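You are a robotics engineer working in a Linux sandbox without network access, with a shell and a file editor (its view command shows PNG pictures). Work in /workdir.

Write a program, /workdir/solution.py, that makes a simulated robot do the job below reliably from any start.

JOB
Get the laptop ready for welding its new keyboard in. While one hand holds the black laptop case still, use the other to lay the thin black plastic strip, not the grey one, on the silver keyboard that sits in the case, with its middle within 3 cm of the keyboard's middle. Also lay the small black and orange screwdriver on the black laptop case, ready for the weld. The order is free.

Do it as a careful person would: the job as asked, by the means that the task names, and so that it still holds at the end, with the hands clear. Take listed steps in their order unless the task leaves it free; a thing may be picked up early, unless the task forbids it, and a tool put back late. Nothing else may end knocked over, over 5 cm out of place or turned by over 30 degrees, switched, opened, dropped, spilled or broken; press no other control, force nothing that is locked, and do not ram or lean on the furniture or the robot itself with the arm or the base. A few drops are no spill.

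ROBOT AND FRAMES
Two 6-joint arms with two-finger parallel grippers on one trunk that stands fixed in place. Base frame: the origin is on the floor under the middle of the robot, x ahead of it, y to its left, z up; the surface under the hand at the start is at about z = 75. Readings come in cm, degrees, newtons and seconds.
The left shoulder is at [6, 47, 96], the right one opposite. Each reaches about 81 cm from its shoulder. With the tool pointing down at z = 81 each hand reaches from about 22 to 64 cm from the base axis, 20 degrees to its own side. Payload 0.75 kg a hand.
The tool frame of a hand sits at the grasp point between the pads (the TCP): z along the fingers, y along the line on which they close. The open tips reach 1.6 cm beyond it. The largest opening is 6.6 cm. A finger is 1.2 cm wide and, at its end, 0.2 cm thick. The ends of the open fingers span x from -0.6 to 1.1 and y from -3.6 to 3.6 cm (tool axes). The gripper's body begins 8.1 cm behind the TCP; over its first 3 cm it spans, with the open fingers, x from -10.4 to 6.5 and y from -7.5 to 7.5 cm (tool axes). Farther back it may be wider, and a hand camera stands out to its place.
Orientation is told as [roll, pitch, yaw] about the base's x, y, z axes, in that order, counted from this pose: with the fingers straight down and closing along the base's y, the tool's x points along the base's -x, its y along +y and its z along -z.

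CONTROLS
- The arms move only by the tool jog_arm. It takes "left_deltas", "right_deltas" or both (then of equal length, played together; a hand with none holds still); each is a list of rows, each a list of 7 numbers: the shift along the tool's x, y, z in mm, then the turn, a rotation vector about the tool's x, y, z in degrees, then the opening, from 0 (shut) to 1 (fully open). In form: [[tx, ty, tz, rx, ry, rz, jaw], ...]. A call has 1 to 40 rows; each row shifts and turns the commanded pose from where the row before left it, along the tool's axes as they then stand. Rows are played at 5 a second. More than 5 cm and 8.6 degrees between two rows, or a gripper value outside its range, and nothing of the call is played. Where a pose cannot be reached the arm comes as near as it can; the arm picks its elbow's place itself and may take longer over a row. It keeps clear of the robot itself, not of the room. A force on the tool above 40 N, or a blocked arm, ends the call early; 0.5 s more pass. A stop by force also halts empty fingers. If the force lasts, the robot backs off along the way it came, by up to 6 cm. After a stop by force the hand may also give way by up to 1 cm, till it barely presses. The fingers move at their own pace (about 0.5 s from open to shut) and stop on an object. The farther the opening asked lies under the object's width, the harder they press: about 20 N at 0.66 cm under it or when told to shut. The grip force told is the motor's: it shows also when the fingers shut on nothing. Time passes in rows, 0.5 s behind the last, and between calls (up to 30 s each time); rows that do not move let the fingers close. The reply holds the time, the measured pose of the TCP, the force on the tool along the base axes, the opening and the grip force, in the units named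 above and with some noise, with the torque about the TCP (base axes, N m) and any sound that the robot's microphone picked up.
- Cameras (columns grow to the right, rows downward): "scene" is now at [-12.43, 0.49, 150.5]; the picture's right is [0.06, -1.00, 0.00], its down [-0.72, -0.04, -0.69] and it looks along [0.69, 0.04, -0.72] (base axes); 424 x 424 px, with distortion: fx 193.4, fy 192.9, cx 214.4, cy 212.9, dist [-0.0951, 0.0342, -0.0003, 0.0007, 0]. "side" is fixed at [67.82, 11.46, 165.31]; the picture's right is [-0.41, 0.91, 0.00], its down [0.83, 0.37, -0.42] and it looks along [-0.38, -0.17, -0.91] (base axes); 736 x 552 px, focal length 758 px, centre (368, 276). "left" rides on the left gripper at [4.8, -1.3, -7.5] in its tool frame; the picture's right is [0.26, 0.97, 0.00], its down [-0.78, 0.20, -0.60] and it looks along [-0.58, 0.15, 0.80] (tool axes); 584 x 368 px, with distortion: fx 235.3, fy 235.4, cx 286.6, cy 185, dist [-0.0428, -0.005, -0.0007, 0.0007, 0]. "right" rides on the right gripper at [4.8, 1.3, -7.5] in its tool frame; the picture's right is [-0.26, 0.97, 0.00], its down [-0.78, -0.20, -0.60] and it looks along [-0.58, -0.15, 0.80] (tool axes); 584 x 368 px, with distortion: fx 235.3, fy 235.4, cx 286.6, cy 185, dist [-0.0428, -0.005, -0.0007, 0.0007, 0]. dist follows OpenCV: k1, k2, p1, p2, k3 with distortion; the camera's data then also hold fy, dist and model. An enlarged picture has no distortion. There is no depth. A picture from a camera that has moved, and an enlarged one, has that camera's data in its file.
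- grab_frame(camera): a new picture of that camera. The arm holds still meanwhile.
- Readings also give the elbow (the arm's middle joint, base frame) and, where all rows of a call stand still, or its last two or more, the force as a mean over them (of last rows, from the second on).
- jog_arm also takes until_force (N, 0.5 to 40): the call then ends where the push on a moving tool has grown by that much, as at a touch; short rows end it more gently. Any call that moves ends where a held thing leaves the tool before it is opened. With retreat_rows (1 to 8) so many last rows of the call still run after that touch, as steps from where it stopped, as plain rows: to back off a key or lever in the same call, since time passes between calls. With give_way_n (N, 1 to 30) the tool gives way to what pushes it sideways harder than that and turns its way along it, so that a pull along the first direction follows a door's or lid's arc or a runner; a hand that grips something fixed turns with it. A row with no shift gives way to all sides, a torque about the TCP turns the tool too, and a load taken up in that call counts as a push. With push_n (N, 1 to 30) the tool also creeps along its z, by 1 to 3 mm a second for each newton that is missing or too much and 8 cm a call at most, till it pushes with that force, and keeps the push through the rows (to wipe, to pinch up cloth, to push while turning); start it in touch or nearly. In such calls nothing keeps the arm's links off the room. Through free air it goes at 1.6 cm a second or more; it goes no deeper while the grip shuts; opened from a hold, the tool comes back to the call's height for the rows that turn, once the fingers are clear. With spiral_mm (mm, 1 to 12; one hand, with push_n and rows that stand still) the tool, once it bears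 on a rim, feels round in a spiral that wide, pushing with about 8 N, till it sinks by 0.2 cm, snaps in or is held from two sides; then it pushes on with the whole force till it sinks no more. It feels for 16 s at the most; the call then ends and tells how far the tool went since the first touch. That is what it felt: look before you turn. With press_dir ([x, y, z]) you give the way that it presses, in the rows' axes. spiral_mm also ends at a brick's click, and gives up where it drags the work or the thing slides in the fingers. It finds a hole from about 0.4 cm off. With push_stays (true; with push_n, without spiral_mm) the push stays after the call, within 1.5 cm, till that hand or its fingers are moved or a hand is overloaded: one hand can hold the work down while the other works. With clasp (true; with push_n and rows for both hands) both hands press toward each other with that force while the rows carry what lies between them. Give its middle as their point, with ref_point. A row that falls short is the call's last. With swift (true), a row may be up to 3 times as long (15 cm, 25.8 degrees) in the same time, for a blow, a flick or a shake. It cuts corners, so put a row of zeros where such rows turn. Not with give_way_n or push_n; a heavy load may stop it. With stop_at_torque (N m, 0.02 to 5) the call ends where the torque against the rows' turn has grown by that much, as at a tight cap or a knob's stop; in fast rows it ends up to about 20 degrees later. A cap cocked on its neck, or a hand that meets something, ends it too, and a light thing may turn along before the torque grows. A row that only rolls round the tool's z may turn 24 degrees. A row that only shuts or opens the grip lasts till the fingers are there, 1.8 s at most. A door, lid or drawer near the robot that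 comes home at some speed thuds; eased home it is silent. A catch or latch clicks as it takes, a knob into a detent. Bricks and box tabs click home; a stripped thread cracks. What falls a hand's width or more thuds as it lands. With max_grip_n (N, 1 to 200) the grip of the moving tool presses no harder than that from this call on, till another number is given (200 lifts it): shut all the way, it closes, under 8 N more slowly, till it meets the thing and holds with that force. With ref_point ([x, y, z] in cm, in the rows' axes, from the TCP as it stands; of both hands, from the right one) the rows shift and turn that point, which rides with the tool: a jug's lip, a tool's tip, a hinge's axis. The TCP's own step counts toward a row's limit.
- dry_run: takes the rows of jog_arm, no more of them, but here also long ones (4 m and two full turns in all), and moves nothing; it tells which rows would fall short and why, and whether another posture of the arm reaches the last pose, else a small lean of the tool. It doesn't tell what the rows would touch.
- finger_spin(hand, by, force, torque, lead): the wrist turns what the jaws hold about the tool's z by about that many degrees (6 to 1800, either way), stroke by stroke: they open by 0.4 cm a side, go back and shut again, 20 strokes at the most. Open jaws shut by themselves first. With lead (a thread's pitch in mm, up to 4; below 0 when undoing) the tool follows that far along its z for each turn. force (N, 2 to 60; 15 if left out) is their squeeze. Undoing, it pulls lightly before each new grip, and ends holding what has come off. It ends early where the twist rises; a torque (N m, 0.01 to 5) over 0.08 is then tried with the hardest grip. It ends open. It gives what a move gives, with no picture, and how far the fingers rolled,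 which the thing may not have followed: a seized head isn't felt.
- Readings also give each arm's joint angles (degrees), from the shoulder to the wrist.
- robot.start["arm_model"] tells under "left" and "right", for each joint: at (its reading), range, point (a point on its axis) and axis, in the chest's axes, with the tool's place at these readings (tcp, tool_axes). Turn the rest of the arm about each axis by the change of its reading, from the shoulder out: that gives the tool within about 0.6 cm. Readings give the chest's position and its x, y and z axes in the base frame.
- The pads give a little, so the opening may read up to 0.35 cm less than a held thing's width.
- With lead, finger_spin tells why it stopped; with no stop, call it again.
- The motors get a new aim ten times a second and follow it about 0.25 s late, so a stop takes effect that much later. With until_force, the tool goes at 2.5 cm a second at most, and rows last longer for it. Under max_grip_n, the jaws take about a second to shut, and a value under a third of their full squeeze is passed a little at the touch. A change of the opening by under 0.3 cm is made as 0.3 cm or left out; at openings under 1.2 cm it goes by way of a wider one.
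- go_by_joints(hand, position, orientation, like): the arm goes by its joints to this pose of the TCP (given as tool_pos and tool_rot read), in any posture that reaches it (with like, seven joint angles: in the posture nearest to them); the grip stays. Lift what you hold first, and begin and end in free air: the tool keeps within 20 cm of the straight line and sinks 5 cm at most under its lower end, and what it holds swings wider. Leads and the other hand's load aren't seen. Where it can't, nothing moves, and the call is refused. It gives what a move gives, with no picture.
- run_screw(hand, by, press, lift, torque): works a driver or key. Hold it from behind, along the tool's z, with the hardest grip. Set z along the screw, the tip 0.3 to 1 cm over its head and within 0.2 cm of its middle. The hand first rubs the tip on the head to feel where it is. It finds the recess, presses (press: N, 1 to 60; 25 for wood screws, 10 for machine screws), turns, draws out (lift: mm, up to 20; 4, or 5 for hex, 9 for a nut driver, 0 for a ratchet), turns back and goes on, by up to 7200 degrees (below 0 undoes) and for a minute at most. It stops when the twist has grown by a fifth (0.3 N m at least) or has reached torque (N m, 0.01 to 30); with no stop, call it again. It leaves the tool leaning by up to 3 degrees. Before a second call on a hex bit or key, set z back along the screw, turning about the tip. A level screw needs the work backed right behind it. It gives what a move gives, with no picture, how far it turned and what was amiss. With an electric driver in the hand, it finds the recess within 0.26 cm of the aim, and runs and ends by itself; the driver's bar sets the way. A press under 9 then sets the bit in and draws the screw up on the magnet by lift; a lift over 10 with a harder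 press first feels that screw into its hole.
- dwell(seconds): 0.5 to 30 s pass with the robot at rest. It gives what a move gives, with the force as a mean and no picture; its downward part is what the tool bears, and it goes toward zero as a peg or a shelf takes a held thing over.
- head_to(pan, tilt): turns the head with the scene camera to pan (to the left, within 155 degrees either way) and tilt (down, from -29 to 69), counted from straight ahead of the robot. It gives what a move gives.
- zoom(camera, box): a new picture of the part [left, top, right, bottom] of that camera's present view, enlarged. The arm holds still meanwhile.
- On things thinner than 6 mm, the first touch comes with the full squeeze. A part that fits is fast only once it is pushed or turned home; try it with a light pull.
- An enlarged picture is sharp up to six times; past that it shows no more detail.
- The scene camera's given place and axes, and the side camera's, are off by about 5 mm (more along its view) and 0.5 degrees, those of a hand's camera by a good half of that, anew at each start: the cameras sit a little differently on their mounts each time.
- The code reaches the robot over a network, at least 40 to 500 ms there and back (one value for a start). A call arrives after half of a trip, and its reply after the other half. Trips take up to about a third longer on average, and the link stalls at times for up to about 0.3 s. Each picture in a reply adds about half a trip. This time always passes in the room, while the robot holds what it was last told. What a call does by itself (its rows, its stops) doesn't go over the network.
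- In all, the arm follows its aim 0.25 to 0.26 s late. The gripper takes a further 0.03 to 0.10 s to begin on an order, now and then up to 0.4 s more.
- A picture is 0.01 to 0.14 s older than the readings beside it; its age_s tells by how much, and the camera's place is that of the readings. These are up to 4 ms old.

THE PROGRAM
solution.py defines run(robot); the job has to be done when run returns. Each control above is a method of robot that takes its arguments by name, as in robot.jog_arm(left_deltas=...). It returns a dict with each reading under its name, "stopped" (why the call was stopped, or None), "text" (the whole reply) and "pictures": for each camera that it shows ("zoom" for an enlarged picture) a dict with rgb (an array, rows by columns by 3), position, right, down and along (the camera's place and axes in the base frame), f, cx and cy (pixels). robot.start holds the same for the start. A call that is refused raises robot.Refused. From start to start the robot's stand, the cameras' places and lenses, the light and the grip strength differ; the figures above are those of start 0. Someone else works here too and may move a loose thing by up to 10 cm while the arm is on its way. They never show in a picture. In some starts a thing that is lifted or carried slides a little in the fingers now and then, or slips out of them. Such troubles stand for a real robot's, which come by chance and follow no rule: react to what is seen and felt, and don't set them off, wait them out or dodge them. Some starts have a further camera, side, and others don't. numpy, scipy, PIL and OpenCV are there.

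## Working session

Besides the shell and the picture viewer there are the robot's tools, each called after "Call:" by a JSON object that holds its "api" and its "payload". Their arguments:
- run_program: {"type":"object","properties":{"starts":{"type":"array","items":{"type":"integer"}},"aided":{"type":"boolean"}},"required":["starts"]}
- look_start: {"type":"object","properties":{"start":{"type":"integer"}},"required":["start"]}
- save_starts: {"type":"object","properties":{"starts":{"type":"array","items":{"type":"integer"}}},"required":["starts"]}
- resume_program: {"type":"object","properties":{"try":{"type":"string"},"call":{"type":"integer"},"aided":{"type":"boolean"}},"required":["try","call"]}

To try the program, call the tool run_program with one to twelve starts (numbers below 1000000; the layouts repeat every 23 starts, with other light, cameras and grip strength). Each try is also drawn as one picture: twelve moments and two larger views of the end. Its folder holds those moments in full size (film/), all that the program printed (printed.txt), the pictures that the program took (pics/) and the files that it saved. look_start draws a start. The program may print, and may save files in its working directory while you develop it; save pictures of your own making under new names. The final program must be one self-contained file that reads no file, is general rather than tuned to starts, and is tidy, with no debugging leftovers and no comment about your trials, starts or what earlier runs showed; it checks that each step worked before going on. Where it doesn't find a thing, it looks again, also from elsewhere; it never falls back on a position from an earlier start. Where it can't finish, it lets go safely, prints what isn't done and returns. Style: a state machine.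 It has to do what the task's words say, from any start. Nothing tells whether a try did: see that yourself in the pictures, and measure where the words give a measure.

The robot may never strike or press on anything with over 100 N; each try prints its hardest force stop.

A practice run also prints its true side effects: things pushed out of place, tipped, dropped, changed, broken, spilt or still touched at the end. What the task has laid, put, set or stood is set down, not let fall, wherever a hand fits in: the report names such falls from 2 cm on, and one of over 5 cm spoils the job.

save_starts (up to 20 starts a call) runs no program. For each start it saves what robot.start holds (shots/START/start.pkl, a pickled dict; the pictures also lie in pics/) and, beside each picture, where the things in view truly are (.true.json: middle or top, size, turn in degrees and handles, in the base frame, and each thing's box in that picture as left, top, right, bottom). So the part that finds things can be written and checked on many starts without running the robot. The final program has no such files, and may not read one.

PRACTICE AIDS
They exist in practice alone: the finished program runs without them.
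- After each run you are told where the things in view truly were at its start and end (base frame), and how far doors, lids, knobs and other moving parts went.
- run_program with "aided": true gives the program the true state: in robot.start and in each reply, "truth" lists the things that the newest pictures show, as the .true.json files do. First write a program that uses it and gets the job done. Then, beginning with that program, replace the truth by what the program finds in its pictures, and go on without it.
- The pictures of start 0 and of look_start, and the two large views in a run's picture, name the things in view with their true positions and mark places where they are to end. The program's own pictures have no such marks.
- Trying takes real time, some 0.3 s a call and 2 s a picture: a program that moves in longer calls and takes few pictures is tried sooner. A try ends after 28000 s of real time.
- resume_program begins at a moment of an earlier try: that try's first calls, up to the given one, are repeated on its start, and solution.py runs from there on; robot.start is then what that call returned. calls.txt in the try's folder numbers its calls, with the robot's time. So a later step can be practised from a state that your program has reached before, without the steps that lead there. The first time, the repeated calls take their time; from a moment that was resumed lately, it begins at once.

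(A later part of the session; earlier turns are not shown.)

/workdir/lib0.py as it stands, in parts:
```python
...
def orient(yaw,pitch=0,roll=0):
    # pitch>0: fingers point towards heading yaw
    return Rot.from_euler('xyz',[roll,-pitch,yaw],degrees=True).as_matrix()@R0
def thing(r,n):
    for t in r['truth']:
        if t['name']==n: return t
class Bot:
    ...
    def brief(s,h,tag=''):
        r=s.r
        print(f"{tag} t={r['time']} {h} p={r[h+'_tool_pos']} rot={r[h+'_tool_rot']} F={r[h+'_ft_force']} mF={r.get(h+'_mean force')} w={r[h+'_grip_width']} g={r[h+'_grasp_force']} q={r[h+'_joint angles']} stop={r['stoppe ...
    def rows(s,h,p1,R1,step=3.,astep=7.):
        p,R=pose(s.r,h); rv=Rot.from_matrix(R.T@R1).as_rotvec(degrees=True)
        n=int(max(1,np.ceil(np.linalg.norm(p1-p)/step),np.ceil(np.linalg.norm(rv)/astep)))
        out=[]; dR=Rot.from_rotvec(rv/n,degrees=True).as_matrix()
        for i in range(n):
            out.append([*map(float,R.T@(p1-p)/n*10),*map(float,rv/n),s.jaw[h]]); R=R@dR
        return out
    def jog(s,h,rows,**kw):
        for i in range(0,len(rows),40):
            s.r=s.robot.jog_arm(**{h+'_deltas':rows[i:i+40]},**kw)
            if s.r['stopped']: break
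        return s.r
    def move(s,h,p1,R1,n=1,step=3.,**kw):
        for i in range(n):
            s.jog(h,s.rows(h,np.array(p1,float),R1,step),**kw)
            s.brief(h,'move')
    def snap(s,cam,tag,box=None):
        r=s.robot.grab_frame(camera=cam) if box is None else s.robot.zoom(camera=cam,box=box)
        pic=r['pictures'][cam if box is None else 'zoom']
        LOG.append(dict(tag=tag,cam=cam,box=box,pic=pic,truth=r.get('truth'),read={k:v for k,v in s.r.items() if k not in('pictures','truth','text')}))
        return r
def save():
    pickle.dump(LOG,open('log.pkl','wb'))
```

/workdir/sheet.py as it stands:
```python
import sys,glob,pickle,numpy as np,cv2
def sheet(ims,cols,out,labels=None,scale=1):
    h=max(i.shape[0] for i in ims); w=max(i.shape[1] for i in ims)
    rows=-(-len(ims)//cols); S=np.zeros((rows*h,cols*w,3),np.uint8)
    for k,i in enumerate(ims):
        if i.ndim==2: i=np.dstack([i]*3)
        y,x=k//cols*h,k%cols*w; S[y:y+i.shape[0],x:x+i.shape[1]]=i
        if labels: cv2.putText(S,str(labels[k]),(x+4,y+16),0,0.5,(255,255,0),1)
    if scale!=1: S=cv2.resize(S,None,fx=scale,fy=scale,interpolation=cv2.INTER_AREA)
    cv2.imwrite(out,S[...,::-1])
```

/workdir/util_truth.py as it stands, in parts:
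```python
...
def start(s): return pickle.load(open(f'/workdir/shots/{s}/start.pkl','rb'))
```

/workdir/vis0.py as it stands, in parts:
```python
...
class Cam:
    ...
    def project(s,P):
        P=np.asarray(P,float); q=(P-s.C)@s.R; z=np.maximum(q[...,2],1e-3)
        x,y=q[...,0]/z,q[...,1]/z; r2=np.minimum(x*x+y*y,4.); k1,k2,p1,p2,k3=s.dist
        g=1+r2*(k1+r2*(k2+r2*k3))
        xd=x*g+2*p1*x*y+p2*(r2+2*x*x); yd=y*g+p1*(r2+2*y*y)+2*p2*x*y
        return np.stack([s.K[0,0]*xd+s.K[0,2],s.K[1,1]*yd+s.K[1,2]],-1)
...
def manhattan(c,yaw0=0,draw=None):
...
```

View /workdir/v/a.png

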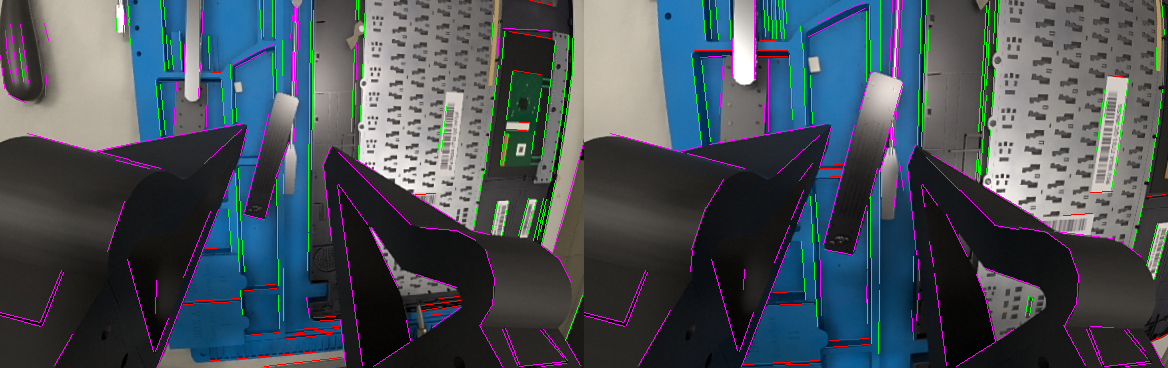

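View /workdir/v/b.png

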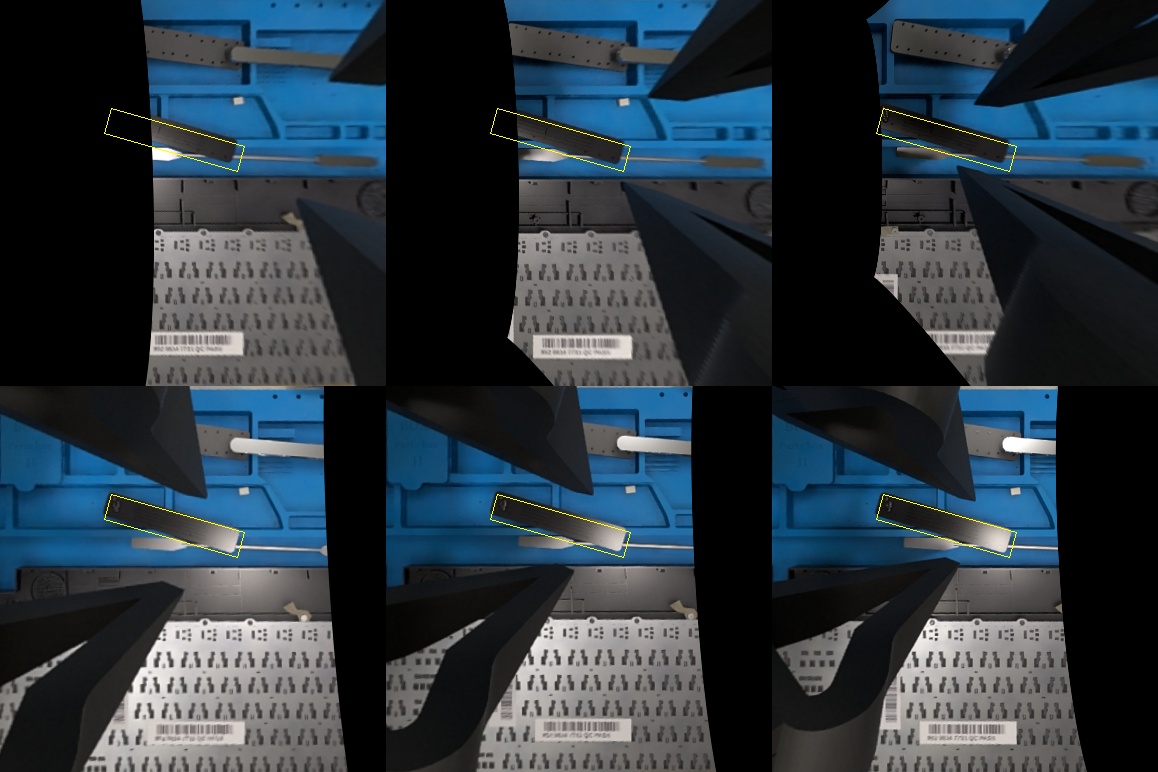

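```bash
cd /workdir; python3 -c "
from sheet import *; from vis0 import *; from util_truth import *
R0=np.diag([-1.,1,-1])
def pose(r,h): return np.array(r[h+'_tool_pos']), Rot.from_euler('xyz',r[h+'_tool_rot'],degrees=True).as_matrix()@R0
ims=[]
for s in range(12):
    d=start(s)
    out=[]
    for h in ('left','right'):
        c=Cam(d['pictures'][h]); p,R=pose(d,h)
        w,sd,n=manhattan(c); out+=[w.round(1),sd.round(1),round(c.K[0,0]),((c.C-p)@R).round(2)]
        if h=='left':
            im=cv2.resize((255*(c.rgb/255)**0.6).astype(np.uint8),None,fx=2,fy=2)
            for sy in (-3.3,3.3):
                for x in (-0.6,0,0.6,1.1):
                    u=c.project(p+R@[x,sy,1.6]); cv2.circle(im,tuple(np.int32(u*2+0.5)),2,(255,0,0),-1)
            ims.append(im[160:400,330:830])
    print(s,*out)
sheet(ims,3,'v/a.png')
"
```

```text
0 [-1.2 -2.5  2.1] [0.2 0.4 0.2] 235 [ 4.8  -1.18 -7.43] [-0.9  0.3  0.6] [0.2 0.3 0.1] 235 [ 4.76  1.28 -7.42]
1 [ 2.  -3.7 -0.7] [0.2 0.3 0.2] 235 [ 4.88 -1.21 -7.47] [-0.5  3.4  0.4] [0.1 0.3 0.1] 235 [ 4.78  1.34 -7.42]
2 [-0.6  0.5  1.4] [0.2 0.3 0.2] 235 [ 4.86 -1.35 -7.45] [2.9 0.8 0.7] [0.1 0.3 0.1] 235 [ 4.89  1.25 -7.42]
3 [-0.3 -3.5  0.9] [0.2 0.3 0.2] 235 [ 4.84 -1.34 -7.45] [-0.5  1.4 -1.9] [0.2 0.4 0.2] 235 [ 4.88  1.3  -7.44]
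4 [ 1.6 -4.6 -0.2] [0.2 0.4 0.2] 235 [ 4.73 -1.28 -7.49] [-3.4 -1.6  6.2] [0.2 0.5 0.1] 235 [ 4.81  1.21 -7.42]
5 [ 1.4 -4.3  0.5] [0.2 0.3 0.2] 235 [ 4.76 -1.31 -7.46] [ 2.8  1.2 -0.8] [0.1 0.3 0.1] 235 [ 4.82  1.19 -7.41]
6 [ 2.  -2.2 -2.1] [0.2 0.4 0.2] 235 [ 4.85 -1.34 -7.48] [0.5 0.4 2.6] [0.2 0.5 0.2] 235 [ 4.88  1.25 -7.45]
7 [-1.1 -0.9  3.2] [0.2 0.3 0.2] 235 [ 4.89 -1.29 -7.47] [0.  1.7 2.5] [0.2 0.3 0.1] 235 [ 4.87  1.32 -7.41]
8 [-2.2 -1.3 -0.7] [0.2 0.3 0.2] 235 [ 4.86 -1.35 -7.46] [-2.2 -0.9  2.3] [0.1 0.3 0.2] 235 [ 4.9   1.28 -7.45]
9 [-1.2 -2.4  7.1] [0.2 0.3 0.2] 235 [ 4.88 -1.21 -7.45] [-0.2  2.6  1.2] [0.1 0.4 0.1] 235 [ 4.78  1.33 -7.42]
10 [ 3.5 -2.1 -2.1] [0.2 0.5 0.2] 235 [ 4.79 -1.16 -7.47] [ 0.2  1.7 -5.8] [0.2 0.4 0.2] 235 [ 4.72  1.29 -7.43]
11 [ 1.5 -2.6  1.1] [0.2 0.3 0.2] 235 [ 4.87 -1.32 -7.46] [-3.4 -0.   0.5] [0.2 0.4 0.2] 235 [ 4.83  1.28 -7.44]
```

View /workdir/v/a.png

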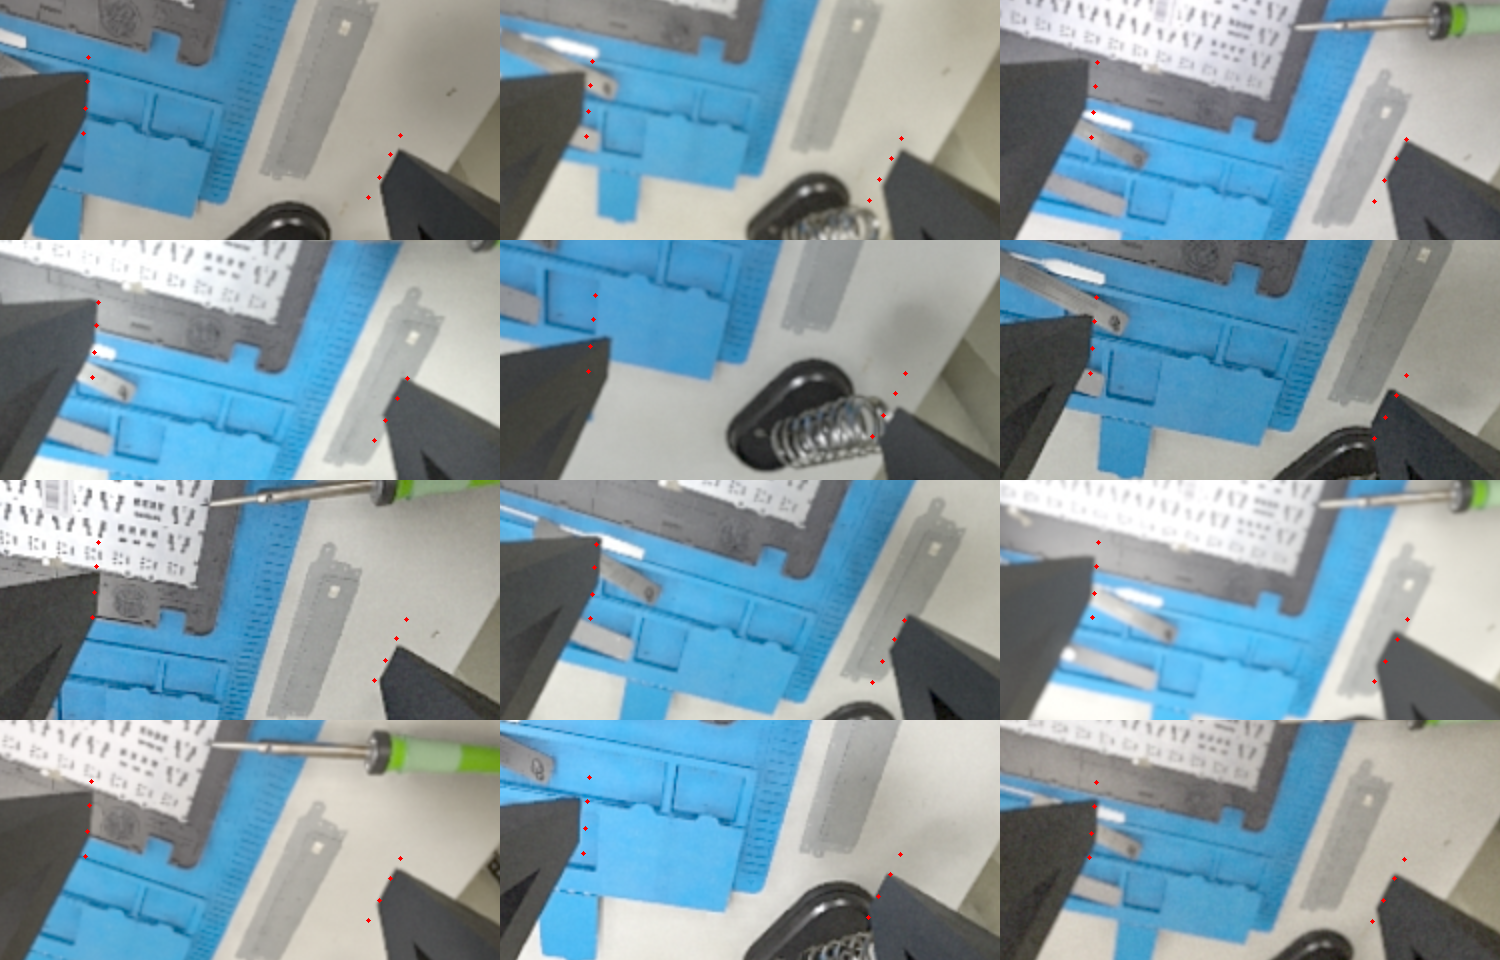

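```bash
cd /workdir; cat > exp.py <<'E'
import sys
def zoom_at(b,cam,P,half,tag):
    c=Cam(b.robot.start['pictures'][cam]); u=c.project(np.array(P,float)); h,w=c.rgb.shape[:2]
    hx=half; hy=half*h/w
    u=np.clip(u,[hx,hy],[w-hx,h-hy])
    return b.snap(cam,tag,[int(u[0]-hx),int(u[1]-hy),int(u[0]+hx),int(u[1]+hy)])
def correct(b,h):
    r=b.snap(h,'cal'); c=Cam(r['pictures'][h]); w,sd,n=manhattan(c); print('E',w.round(2),sd.round(2))
    return Rot.from_rotvec(w,degrees=True).as_matrix()
def tell(r,n):
    t=thing(r,n); print('   TRUTH',n,t and (t['centre'],t['yaw'],t['tilt']))
def down(b,h,dist,step,f):
    p,R=pose(b.r,h); d=R.T@[0,0,-step*10]
    b.jog(h,[[*map(float,d),0,0,0,b.jaw[h]]]*int(dist/step),until_force=f); b.brief(h,'down'); print('    ',b.r['text'].split('\n')[0], b.r['text'].split('\n')[-1])
def run(robot):
    sys.stdout=open('out.txt','w')
    b=Bot(robot)
    st=np.array(thing(robot.start,'black plastic strip')['centre']); kb=np.array(thing(robot.start,'new laptop keyboard')['centre'])
    # hold
    hp=kb+[-8.8,-9,0]; hp[2]=75.6
    b.jaw['right']=0.0
    Rh=orient(60,25)
    b.move('left',[35,28,96],orient(30))
    b.move('right',hp+[0,0,10],Rh,1)
    b.move('right',hp-Rh[:,2]*1.6+[0,0,2],Rh,2)
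    b.snap('right','hold0')
    down(b,'right',3,0.1,4)
    p,R=pose(b.r,'right')
    b.jog('right',[[0,0,0,0,0,0,0]]*5,push_n=6,push_stays=True,press_dir=[float(x) for x in R.T@[0,0,-1]]); b.brief('right','push'); print(b.r['text'])
    b.snap('right','hold1'); zoom_at(b,'scene',hp,35,'hold')
    b.jaw['left']=0.5
    R=orient(74,-25)
    b.move('left',st+[-4,8,12],R)
    b.move('left',st+[0,0,5],R,1)
    E=correct(b,'left'); R=E.T@R
    b.move('left',st+[0.15,0.2,0]-R[:,2]*1.6+[0,0,1.5],R,3)
    tell(b.snap('left','pre'),'black plastic strip')
    down(b,'left',3,0.1,4)
    tell(b.snap('left','touch',[146,40,438,224]),'black plastic strip'); zoom_at(b,'side',st,62,'touch')
    b.jaw['left']=0
    b.jog('left',[[0,0,0,0,0,0,0]]*2,max_grip_n=10); b.brief('left','grip')
    tell(b.snap('left','grip',[146,40,438,224]),'black plastic strip'); zoom_at(b,'side',st,62,'grip')
    p,_=pose(b.r,'left')
    b.move('left',p+[0,0,3],R,1,step=0.5)
    tell(b.snap('left','lift'),'black plastic strip')
    b.move('left',np.r_[kb[:2]+[0,1],p[2]+3],R,2,step=1.5)
    tell(b.snap('left','over'),'black plastic strip'); b.brief('right','hold')
    zoom_at(b,'scene',kb,50,'over')
    down(b,'left',4,0.1,4)
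    tell(b.snap('left','set'),'black plastic strip')
    b.jaw['left']=0.45
    b.jog('left',[[0,0,0,0,0,0,0.45]]*2); b.brief('left','open')
    p,_=pose(b.r,'left')
    b.move('left',p+[0,0,8],R,1,step=1)
    tell(b.snap('left','done'),'black plastic strip');b.brief('right','hold')
    p,R=pose(b.r,'right')
    b.move('right',p+[0,0,10],R,1,step=1)
    save(); sys.stdout.flush()
E
cat lib0.py vis0.py exp.py > solution.py
```

```text
(no output)
```

Call:
{"api": "run_program", "payload": {"starts": [0], "aided": true}}

```text
start 0: the program ran to its end; ended at 41 s after 34 calls; force stops 0; side effects: none; picture: runs/006_start0/film.png
truly, at the start (base frame, cm): black plastic strip middle [52.2, 6.8, 75.7], turned -106.0 degrees; laptop top case middle [37.1, 4.0, 75.6], turned -90.0 degrees; new laptop keyboard middle [40.2, 4.3, 75.6], turned -90.0 degrees; small screwdriver middle [61.1, -9.5, 76.7], turned 84.0 degrees; green soldering iron middle [36.1, 30.0, 76.3], turned -72.0 degrees; steel bracket middle [48.5, 29.2, 75.1], turned -90.0 degrees; keyboard flat lead middle [36.7, -10.4, 77.8], turned to -0.1 degrees (shut -25.0, open 150.0); keyboard flat lead end middle [42.0, -8.6, 78.3], turned to -0.0 degrees (shut -25.0, open 150.0); first parts box lid middle [58.0, 21.1, 75.9], turned to -0.0 degrees (shut 0.0, open 186.0); second parts box lid middle [58.0, 16.6, 75.9], turned to -0.0 degrees (shut 0.0, open 186.0); pliers middle [34.9, -22.2, 75.8], turned -178.0 degrees; silicone repair mat middle [45.7, 3.3, 75.4], turned -90.0 degrees; soldering iron stand middle [63.0, 31.1, 79.7], turned -117.0 degrees; grey plastic strip middle [58.2, 5.8, 75.6], turned -97.0 degrees; steel pry tool middle [50.4, 0.6, 75.4], turned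 -92.0 degrees; third parts box lid middle [65.0, 12.5, 75.5], turned to 185.6 degrees (shut 0.0, open 186.0)
truly, at the end (base frame, cm): black plastic strip middle [52.2, 6.9, 75.7], turned -106.0 degrees; laptop top case middle [37.1, 4.1, 75.6], turned -90.0 degrees; new laptop keyboard middle [40.2, 4.4, 75.6], turned -90.0 degrees; small screwdriver middle [61.1, -9.5, 76.7], turned 84.0 degrees; keyboard flat lead middle [36.8, -10.3, 77.7], turned to -1.4 degrees (shut -25.0, open 150.0); keyboard flat lead end middle [42.1, -8.5, 78.1], turned to -0.4 degrees (shut -25.0, open 150.0); silicone repair mat middle [45.8, 3.3, 75.4], turned -90.0 degrees; steel pry tool middle [50.4, 0.7, 75.4], turned -92.0 degrees; pliers middle [34.9, -22.2, 75.8], turned -178.0 degrees; plastic chip middle [54.5, 1.7, 75.3], turned -82.0 degrees; grey plastic strip middle [58.3, 5.9, 75.6], turned -97.0 degrees; tweezers arm middle [57.1, -4.5, 76.1], turned to -0.0 degrees (shut 0.0, open 3.0); steel tweezers middle [57.0, -5.1, 75.6], turned -94.0 degrees; second parts box lid middle [58.1, 16.6, 75.9], turned to -0.0 degrees (shut 0.0, open 186.0); green soldering iron middle [36.1, 30.0, 76.3], turned -72.0 degrees; first parts box lid middle [58.1, 21.1, 75.9], turned to -0.0 degrees (shut 0.0, open 186.0)
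truly, parts that move: keyboard flat lead turns from -25 (shut) to 150 (open) degrees: -0.1 at the start, -1.4 to -0.1 on the way, -1.4 at the end; keyboard flat lead end turns from -25 (shut) to 150 (open) degrees: -0 at the start, -0.4 to -0 on the way, -0.4 at the end; first parts box lid turns from 0 (shut) to 186 (open) degrees: -0 at the start, -0 to -0 on the way, -0 at the end; second parts box lid turns from 0 (shut) to 186 (open) degrees: -0 at the start, -0 to -0 on the way, -0 at the end; third parts box lid turns from 0 (shut) to 186 (open) degrees: 185.6 at the start, 185.6 to 185.8 on the way, 185.8 at the end; tweezers arm turns from 0 (shut) to 3 (open) degrees: -0 at the start, -0 to -0 on the way, -0 at the end
```

```bash
cd /workdir; cut -c1-230 runs/006_start0/out.txt | grep -v -E "^(left_|right_|chest|head)"; python3 -c "
from sheet import *
L=pickle.load(open('runs/006_start0/log.pkl','rb'))
M=[l for l in L if l['tag'] in ('hold1','hold','pre','touch','grip','over')]
sheet([cv2.resize(l['pic']['rgb'],None,fx=min(1,400/l['pic']['rgb'].shape[0]),fy=min(1,400/l['pic']['rgb'].shape[0]),interpolation=cv2.INTER_AREA) for l in M],3,'v/a.png',[l['tag'] for l in M])
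"
```

```text
move t=1.8 left p=[35.17, 28.04, 95.85] rot=[0.5, 0.5, 29.5] F=[12.6, -8.9, 1.8] mF=None w=6.61 g=0.0 q=[32.9, 1.5, 0.0, 108.0, 0.2, 71.2, 62.3] stop=None
move t=4.6 right p=[31.77, -4.47, 86.7] rot=[-0.4, -25.9, 59.7] F=[1.9, 1.2, 5.8] mF=None w=0.0 g=15.6 q=[58.8, 21.2, 0.0, 103.7, 0.1, 29.3, -1.0] stop=None
move t=5.9 right p=[30.96, -5.37, 78.89] rot=[0.0, -24.8, 60.3] F=[1.8, 3.3, 5.5] mF=None w=0.0 g=15.7 q=[58.8, 29.5, 0.0, 108.2, 2.0, 17.5, -3.4] stop=None
move t=6.9 right p=[30.93, -5.42, 78.75] rot=[-0.1, -24.8, 60.5] F=[-2.5, -6.1, 4.3] mF=None w=0.0 g=15.8 q=[58.8, 29.6, 0.0, 108.3, 2.2, 17.4, -3.6] stop=None
down t=9.1 right p=[30.93, -5.28, 78.55] rot=[0.2, -25.1, 60.3] F=[0.8, 2.8, -1.7] mF=None w=0.0 g=16.6 q=[58.8, 30.0, 0.0, 108.2, 3.0, 16.7, -4.3] stop=stopped in row 5 (right hand): the force on the tool changed by as much as wa
     time: 9.1 stopped in row 5 (right hand): the force on the tool changed by as much as was asked; the commanded pose now lies on the row's line, as far along as the tool got
push t=10.9 right p=[30.87, -5.32, 77.72] rot=[0.4, -24.9, 60.2] F=[-1.9, -0.7, 6.1] mF=[0.31, 0.97, 3.64] w=0.0 g=16.1 q=[58.8, 31.1, 0.0, 108.3, 3.5, 15.8, -4.7] stop=None
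time: 10.9
right joints allow a turn about the tool's z of: [180.0, -170.0]
move t=14.2 left p=[47.81, 14.78, 87.93] rot=[0.2, 24.8, 73.3] F=[-15.9, 7.9, 1.4] mF=None w=3.29 g=0.0 q=[28.7, 36.0, 0.0, 74.9, 26.7, 66.3, 91.6] stop=None
move t=15.7 left p=[52.7, 7.15, 80.74] rot=[-0.1, 25.1, 74.5] F=[-24.0, 16.0, 1.1] mF=None w=3.29 g=0.0 q=[32.9, 60.5, 0.0, 42.5, 25.4, 70.8, 100.2] stop=None
E [-1.54 -0.87  2.54] [0.26 0.5  0.11]
move t=17.3 left p=[52.51, 7.44, 78.74] rot=[1.6, 23.7, 72.5] F=[-26.7, 16.3, 2.2] mF=None w=3.29 g=0.1 q=[32.9, 64.5, 0.0, 38.0, 24.3, 73.9, 99.0] stop=None
move t=18.2 left p=[52.56, 7.52, 78.52] rot=[1.4, 23.7, 71.9] F=[-27.0, 17.6, 3.0] mF=None w=3.29 g=0.0 q=[32.9, 64.9, 0.0, 37.6, 24.3, 74.0, 98.4] stop=None
move t=19.2 left p=[52.58, 7.52, 78.53] rot=[1.4, 23.7, 71.9] F=[-25.2, 15.7, 2.4] mF=None w=3.29 g=0.1 q=[32.9, 64.9, 0.0, 37.6, 24.3, 74.0, 98.4] stop=None
   TRUTH black plastic strip ([52.2, 6.9, 75.7], -106.0, 0)
down t=21.0 left p=[52.6, 7.51, 78.46] rot=[1.6, 23.7, 71.8] F=[-7.1, 5.1, -0.3] mF=None w=3.29 g=0.0 q=[32.8, 65.3, 0.0, 37.1, 24.3, 74.4, 98.4] stop=stopped in row 3 (left hand): the force on the tool changed by as much as was a
     time: 21.0 stopped in row 3 (left hand): the force on the tool changed by as much as was asked; the commanded pose now lies on the row's line, as far along as the tool got
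   TRUTH black plastic strip ([52.2, 6.9, 75.7], -106.0, 0)
grip t=23.9 left p=[52.59, 7.56, 78.59] rot=[1.8, 23.8, 72.1] F=[1.0, -0.6, 0.6] mF=[-4.21, 2.52, 0.24] w=0.0 g=0.0 q=[32.7, 65.3, 0.0, 36.8, 24.5, 74.8, 98.5] stop=None
   TRUTH black plastic strip ([52.2, 6.9, 75.7], -106.0, 0)
move t=26.8 left p=[52.21, 7.79, 79.51] rot=[3.8, 23.4, 72.7] F=[-3.8, 1.6, -7.3] mF=None w=0.0 g=0.0 q=[32.7, 65.2, 0.0, 35.2, 24.1, 78.1, 99.9] stop=None
   TRUTH black plastic strip ([52.2, 6.9, 75.7], -106.0, 0)
move t=29.8 left p=[40.65, 5.54, 82.04] rot=[0.1, 23.6, 71.7] F=[15.7, -13.8, -4.2] mF=None w=0.0 g=0.0 q=[42.4, 40.6, 0.0, 78.3, 26.9, 54.1, 99.4] stop=None
move t=30.7 left p=[40.17, 5.14, 82.06] rot=[0.3, 23.9, 71.7] F=[7.0, -6.7, -4.5] mF=None w=0.0 g=0.2 q=[42.9, 40.5, 0.0, 78.6, 27.3, 53.9, 99.5] stop=None
   TRUTH black plastic strip ([52.2, 6.9, 75.7], -106.0, 0)
hold t=30.7 right p=[30.97, -5.16, 77.38] rot=[0.4, -25.5, 60.2] F=[-4.5, -6.6, 12.1] mF=None w=0.0 g=15.8 q=[58.8, 31.7, 0.0, 108.3, 3.9, 14.6, -5.1] stop=None
down t=32.9 left p=[40.09, 5.19, 82.1] rot=[0.6, 23.8, 71.9] F=[-3.5, 3.3, -1.0] mF=None w=0.0 g=0.0 q=[42.9, 40.5, 0.0, 78.6, 27.2, 54.2, 99.9] stop=stopped in row 3 (left hand): the force on the tool changed by as much as was as
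     time: 32.9 stopped in row 3 (left hand): the force on the tool changed by as much as was asked; the commanded pose now lies on the row's line, as far along as the tool got
   TRUTH black plastic strip ([52.2, 6.9, 75.7], -106.0, 0)
open t=34.7 left p=[40.11, 5.2, 82.1] rot=[0.5, 23.7, 71.8] F=[-2.2, 2.6, -0.5] mF=[-2.63, 2.96, -0.78] w=3.01 g=0.2 q=[42.9, 40.5, 0.0, 78.5, 27.1, 54.2, 99.9] stop=None
move t=37.3 left p=[39.7, 5.62, 88.65] rot=[3.2, 23.4, 72.7] F=[-3.1, 2.2, -7.6] mF=None w=3.01 g=0.1 q=[42.6, 35.3, 0.0, 74.5, 24.9, 65.1, 105.0] stop=None
   TRUTH black plastic strip ([52.2, 6.9, 75.7], -106.0, 0)
hold t=37.3 right p=[30.98, -5.13, 77.38] rot=[0.4, -25.6, 60.2] F=[-3.3, -5.9, 11.6] mF=None w=0.0 g=16.3 q=[58.8, 31.8, 0.0, 108.2, 3.9, 14.5, -5.1] stop=None
move t=40.5 right p=[30.5, -5.8, 84.71] rot=[0.5, -22.7, 60.2] F=[0.0, -0.6, -9.9] mF=None w=0.0 g=15.5 q=[58.8, 21.8, 0.0, 106.4, 2.0, 29.2, -3.0] stop=None
```

View /workdir/v/a.png

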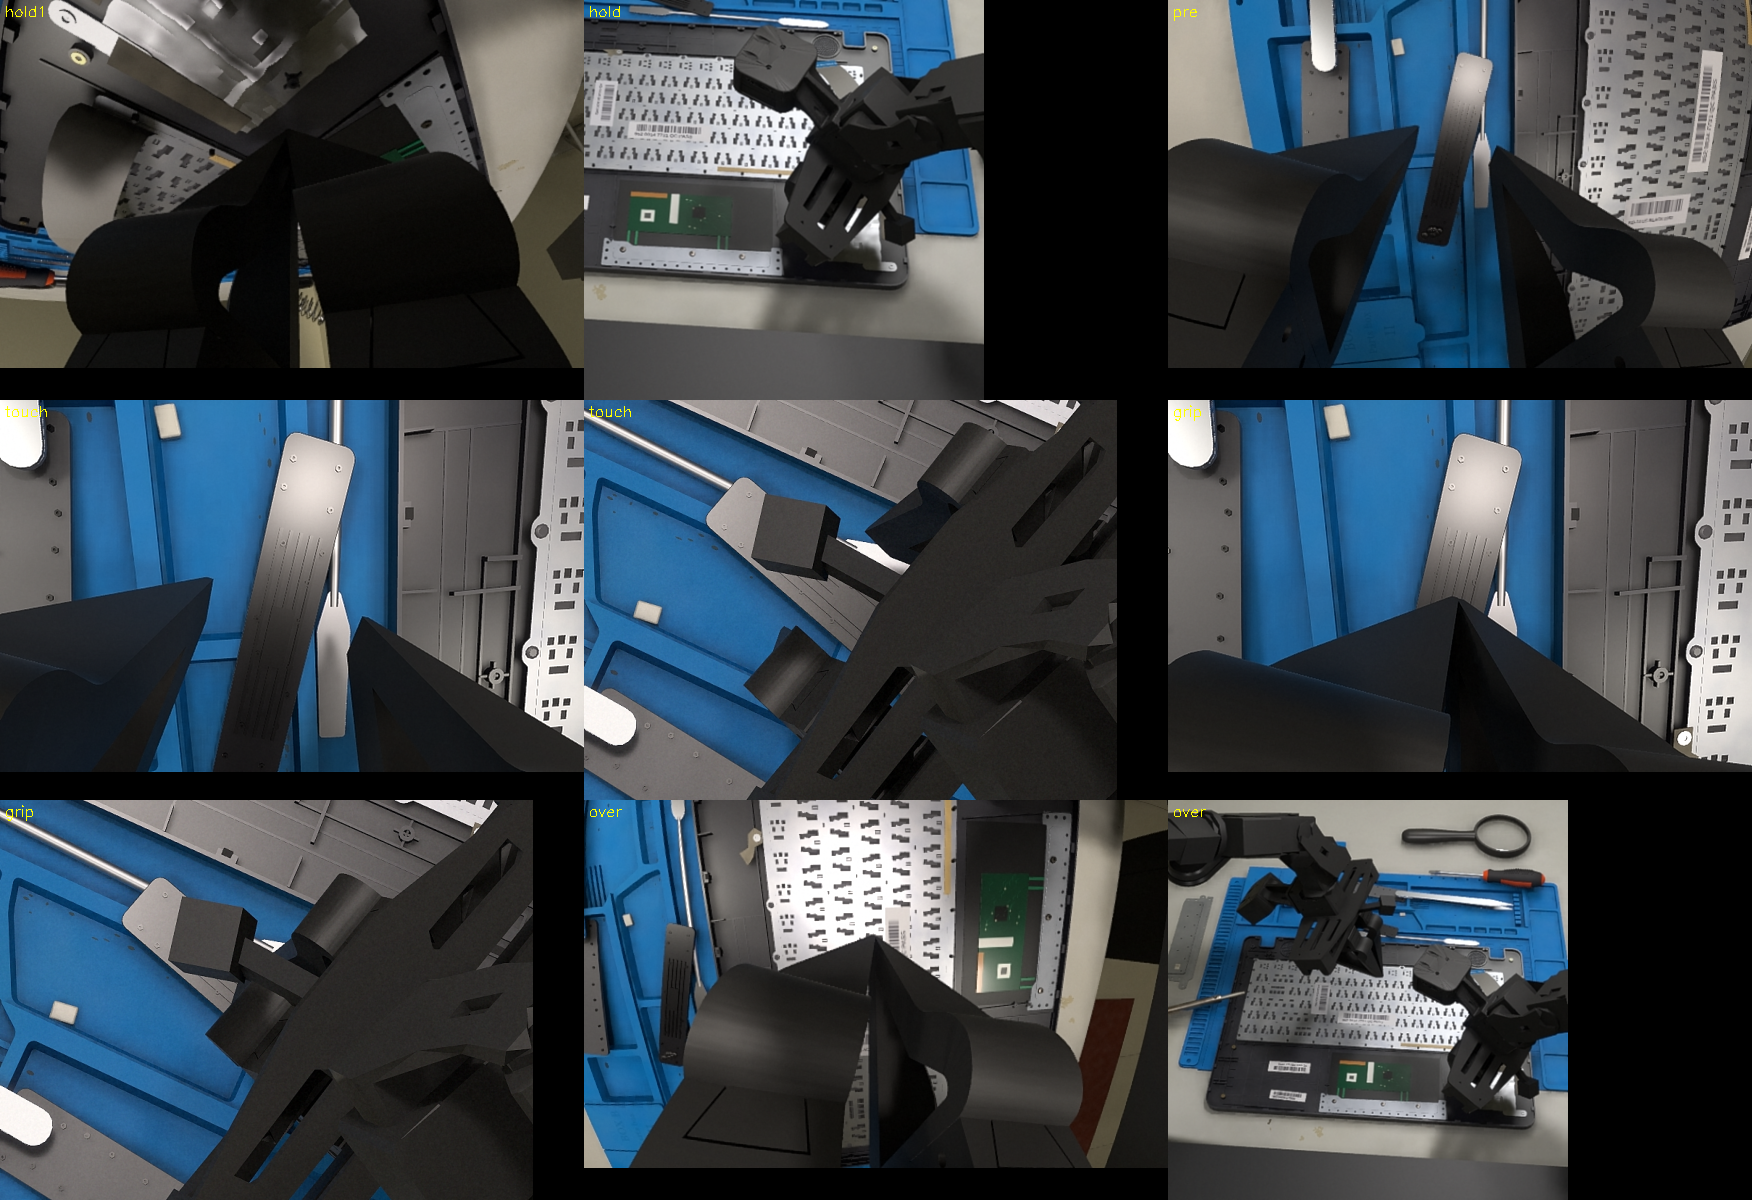

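```bash
cd /workdir; python3 - <<'E'
s=open('exp.py').read()
a=s.index('def down('); 
s=s[:a]+'''
def down(b,h,p0,R,zmin,step=0.3):
    zs=[]
    for i in range(25):
        p,_=pose(b.r,h)
        b.jog(h,b.rows(h,np.r_[p0[:2],p[2]-step],R)); r=b.r
        q,Rq=pose(r,h); zs.append(q[2])
        print('   d',q.round(2),'dz %.2f'%(q[2]-p[2]),'rot',Rot.from_matrix(Rq@R.T).as_rotvec(degrees=True).round(1),'F',r[h+'_ft_force'],r[h+'_joint angles'],r['stopped'])
        if len(zs)>3 and zs[-4]-zs[-1]<0.2 and q[2]<zmin+0.8: break
def run(robot):
    sys.stdout=open('out.txt','w')
    b=Bot(robot)
    st=np.array(thing(robot.start,'black plastic strip')['centre']); kb=np.array(thing(robot.start,'new laptop keyboard')['centre'])
    sd=np.array(thing(robot.start,'small screwdriver')['centre'])
    hp=kb+[-8.8,-9,0]; hp[2]=75.6
    b.jaw['right']=0.0
    Rh=orient(0,8,12)
    b.move('left',[35,28,96],orient(30))
    b.move('right',hp+[0,0,10],Rh,1)
    t=hp-Rh[:,2]*1.6
    b.move('right',t+[0,0,2],Rh,2)
    down(b,'right',t,Rh,t[2])
    p,R=pose(b.r,'right')
    b.jog('right',[[0,0,0,0,0,0,0]]*5,push_n=5,push_stays=True,press_dir=[float(x) for x in R.T@[0,0,-1]]); b.brief('right','push')
    b.snap('right','hold1'); zoom_at(b,'scene',hp,35,'hold')
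    b.jaw['left']=0.45
    R=orient(74,-25)
    b.move('left',st+[-4,8,12],R)
    b.move('left',st+[0,0,5],R,1)
    E=correct(b,'left'); R=E.T@R
    t=st+[0.15,0.2,0]-R[:,2]*1.6
    b.move('left',t+[0,0,1.5],R,2)
    tell(b.snap('left','pre'),'black plastic strip')
    down(b,'left',t,R,t[2])
    tell(b.snap('left','touch',[146,40,438,224]),'black plastic strip')
    b.jaw['left']=0
    b.jog('left',[[0,0,0,0,0,0,0]]*2,max_grip_n=10); b.brief('left','grip')
    tell(b.snap('left','grip',[146,40,438,224]),'black plastic strip'); zoom_at(b,'scene',st,35,'grip')
    p,_=pose(b.r,'left')
    b.move('left',p+[0,0,3],R,2,step=0.5)
    tell(b.snap('left','lift'),'black plastic strip')
    t=kb+[0,0,0.3]-R[:,2]*1.6
    b.move('left',t+[0,0,3],R,2,step=1.5)
    tell(b.snap('left','over'),'black plastic strip'); b.brief('right','hold')
    zoom_at(b,'scene',kb,50,'over')
    down(b,'left',t,R,t[2])
    tell(b.snap('left','set'),'black plastic strip')
    b.jaw['left']=0.45
    b.jog('left',[[0,0,0,0,0,0,0.45]]*2); b.brief('left','open')
    p,_=pose(b.r,'left')
    b.move('left',p+[0,0,8],R,1,step=1)
    tell(b.snap('left','done'),'black plastic strip');b.brief('right','hold')
    p,R=pose(b.r,'right')
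    b.move('right',p+[0,0,12],R,1,step=1)
    b.move('left',[35,28,96],orient(30))
    b.jaw['right']=0.8
    R=orient(-96,-25,-8)
    hd=sd+3.3*np.array([np.cos(np.radians(-96)),np.sin(np.radians(-96)),0]); hd[2]=76.9
    b.move('right',hd+[-6,-3,12],R)
    b.move('right',hd+[0,0,6],R,2)
    E=correct(b,'right'); R=E.T@R
    t=hd-R[:,2]*0.7
    b.move('right',t+[0,0,3],R,2); tell(b.snap('right','sd_pre'),'small screwdriver')
    b.move('right',t,R,3); tell(b.snap('right','sd_at'),'small screwdriver')
    b.jaw['right']=0
    b.jog('right',[[0,0,0,0,0,0,0]]*2); b.brief('right','grip')
    tell(b.snap('right','sd_grip'),'small screwdriver'); zoom_at(b,'scene',hd,35,'sd_grip')
    b.move('right',t+[0,0,3.5],R,2,step=0.5);tell(b.snap('right','sd_lift'),'small screwdriver')
    t2=np.r_[kb[:2]+[-9.3,-3],t[2]-0.2]
    b.move('right',np.r_[kb[0]+6,t2[1],t[2]+3.5],R,2,step=1.5)
    R=Rot.from_euler('z',6,degrees=True).as_matrix()@R
    b.move('right',t2+[0,0,3],R,2,step=1.5);tell(b.snap('right','sd_over'),'small screwdriver')
    down(b,'right',t2,R,t2[2]); tell(b.snap('right','sd_set'),'small screwdriver'); zoom_at(b,'scene',t2,45,'sd_set')
    b.jaw['right']=0.6
    b.jog('right',[[0,0,0,0,0,0,0.6]]*2); b.brief('right','open')
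    p,_=pose(b.r,'right')
    b.move('right',p+[0,0,10],R,1,step=1)
    tell(b.snap('right','sd_done'),'small screwdriver')
    b.move('right',[30,-28,96],orient(0))
    tell(zoom_at(b,'scene',kb,50,'end'),'small screwdriver')
    save(); sys.stdout.flush()
'''
open('exp.py','w').write(s)
E
cat lib0.py vis0.py exp.py > solution.py
```

```text
(no output)
```

Call:
{"api": "run_program", "payload": {"starts": [0], "aided": true}}

```text
start 0: the program ran to its end; ended at 135 s after 118 calls; force stops 0; side effects: none; picture: runs/007_start0/film.png
truly, at the start (base frame, cm): black plastic strip middle [52.2, 6.8, 75.7], turned -106.0 degrees; laptop top case middle [37.1, 4.0, 75.6], turned -90.0 degrees; new laptop keyboard middle [40.2, 4.3, 75.6], turned -90.0 degrees; small screwdriver middle [61.1, -9.5, 76.7], turned 84.0 degrees; green soldering iron middle [36.1, 30.0, 76.3], turned -72.0 degrees; steel bracket middle [48.5, 29.2, 75.1], turned -90.0 degrees; keyboard flat lead middle [36.7, -10.4, 77.8], turned to -0.1 degrees (shut -25.0, open 150.0); keyboard flat lead end middle [42.0, -8.6, 78.3], turned to -0.0 degrees (shut -25.0, open 150.0); first parts box lid middle [58.0, 21.1, 75.9], turned to -0.0 degrees (shut 0.0, open 186.0); second parts box lid middle [58.0, 16.6, 75.9], turned to -0.0 degrees (shut 0.0, open 186.0); pliers middle [34.9, -22.2, 75.8], turned -178.0 degrees; silicone repair mat middle [45.7, 3.3, 75.4], turned -90.0 degrees; soldering iron stand middle [63.0, 31.1, 79.7], turned -117.0 degrees; grey plastic strip middle [58.2, 5.8, 75.6], turned -97.0 degrees; steel pry tool middle [50.4, 0.6, 75.4], turned -92.0 degrees; third parts box lid middle [65.0, 12.5, 75.5], turned to 185.6 degrees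 (shut 0.0, open 186.0)
truly, at the end (base frame, cm): black plastic strip middle [40.9, 4.8, 75.9], turned -105.0 degrees; laptop top case middle [38.4, 4.7, 75.6], turned -90.0 degrees; new laptop keyboard middle [41.5, 5.0, 75.6], turned -90.0 degrees; small screwdriver middle [61.2, -9.4, 76.7], turned 84.0 degrees; green soldering iron middle [36.1, 30.0, 76.3], turned -72.0 degrees; pliers middle [34.9, -22.2, 75.8], turned -178.0 degrees; steel bracket middle [48.5, 29.2, 75.1], turned -90.0 degrees; keyboard flat lead middle [38.3, -9.7, 77.6], turned to -3.4 degrees (shut -25.0, open 150.0); old laptop keyboard middle [51.0, -33.1, 75.3], turned 2.0 degrees; keyboard flat lead end middle [43.5, -7.9, 77.8], turned to -0.8 degrees (shut -25.0, open 150.0); thermometer switch middle [41.2, -50.3, 78.1], turned to -12.0 degrees (shut -12.0, open 12.0); first parts box lid middle [58.1, 21.2, 75.9], turned to -0.0 degrees (shut 0.0, open 186.0); tip thermometer middle [46.0, -48.0, 76.6], turned -90.0 degrees; small wooden brush middle [56.0, -33.0, 75.9], turned -165.0 degrees; second parts box lid middle [58.1, 16.7, 75.9], turned to -0.0 degrees (shut 0.0, open 186.0); silicone repair mat middle [45.8, 3.4, 75.4], turned -90.0 degrees
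truly, parts that move: keyboard flat lead turns from -25 (shut) to 150 (open) degrees: -0.1 at the start, -3.4 to -0.1 on the way, -3.4 at the end; keyboard flat lead end turns from -25 (shut) to 150 (open) degrees: -0 at the start, -0.8 to -0 on the way, -0.8 at the end; first parts box lid turns from 0 (shut) to 186 (open) degrees: -0 at the start, -0 to -0 on the way, -0 at the end; second parts box lid turns from 0 (shut) to 186 (open) degrees: -0 at the start, -0 to -0 on the way, -0 at the end; third parts box lid turns from 0 (shut) to 186 (open) degrees: 185.6 at the start, 185.6 to 185.8 on the way, 185.8 at the end; tweezers arm turns from 0 (shut) to 3 (open) degrees: -0 at the start, -0 to -0 on the way, -0 at the end; thermometer switch turns from -12 (shut) to 12 (open) degrees: -12 at the start, -12 to -12 on the way, -12 at the end
```

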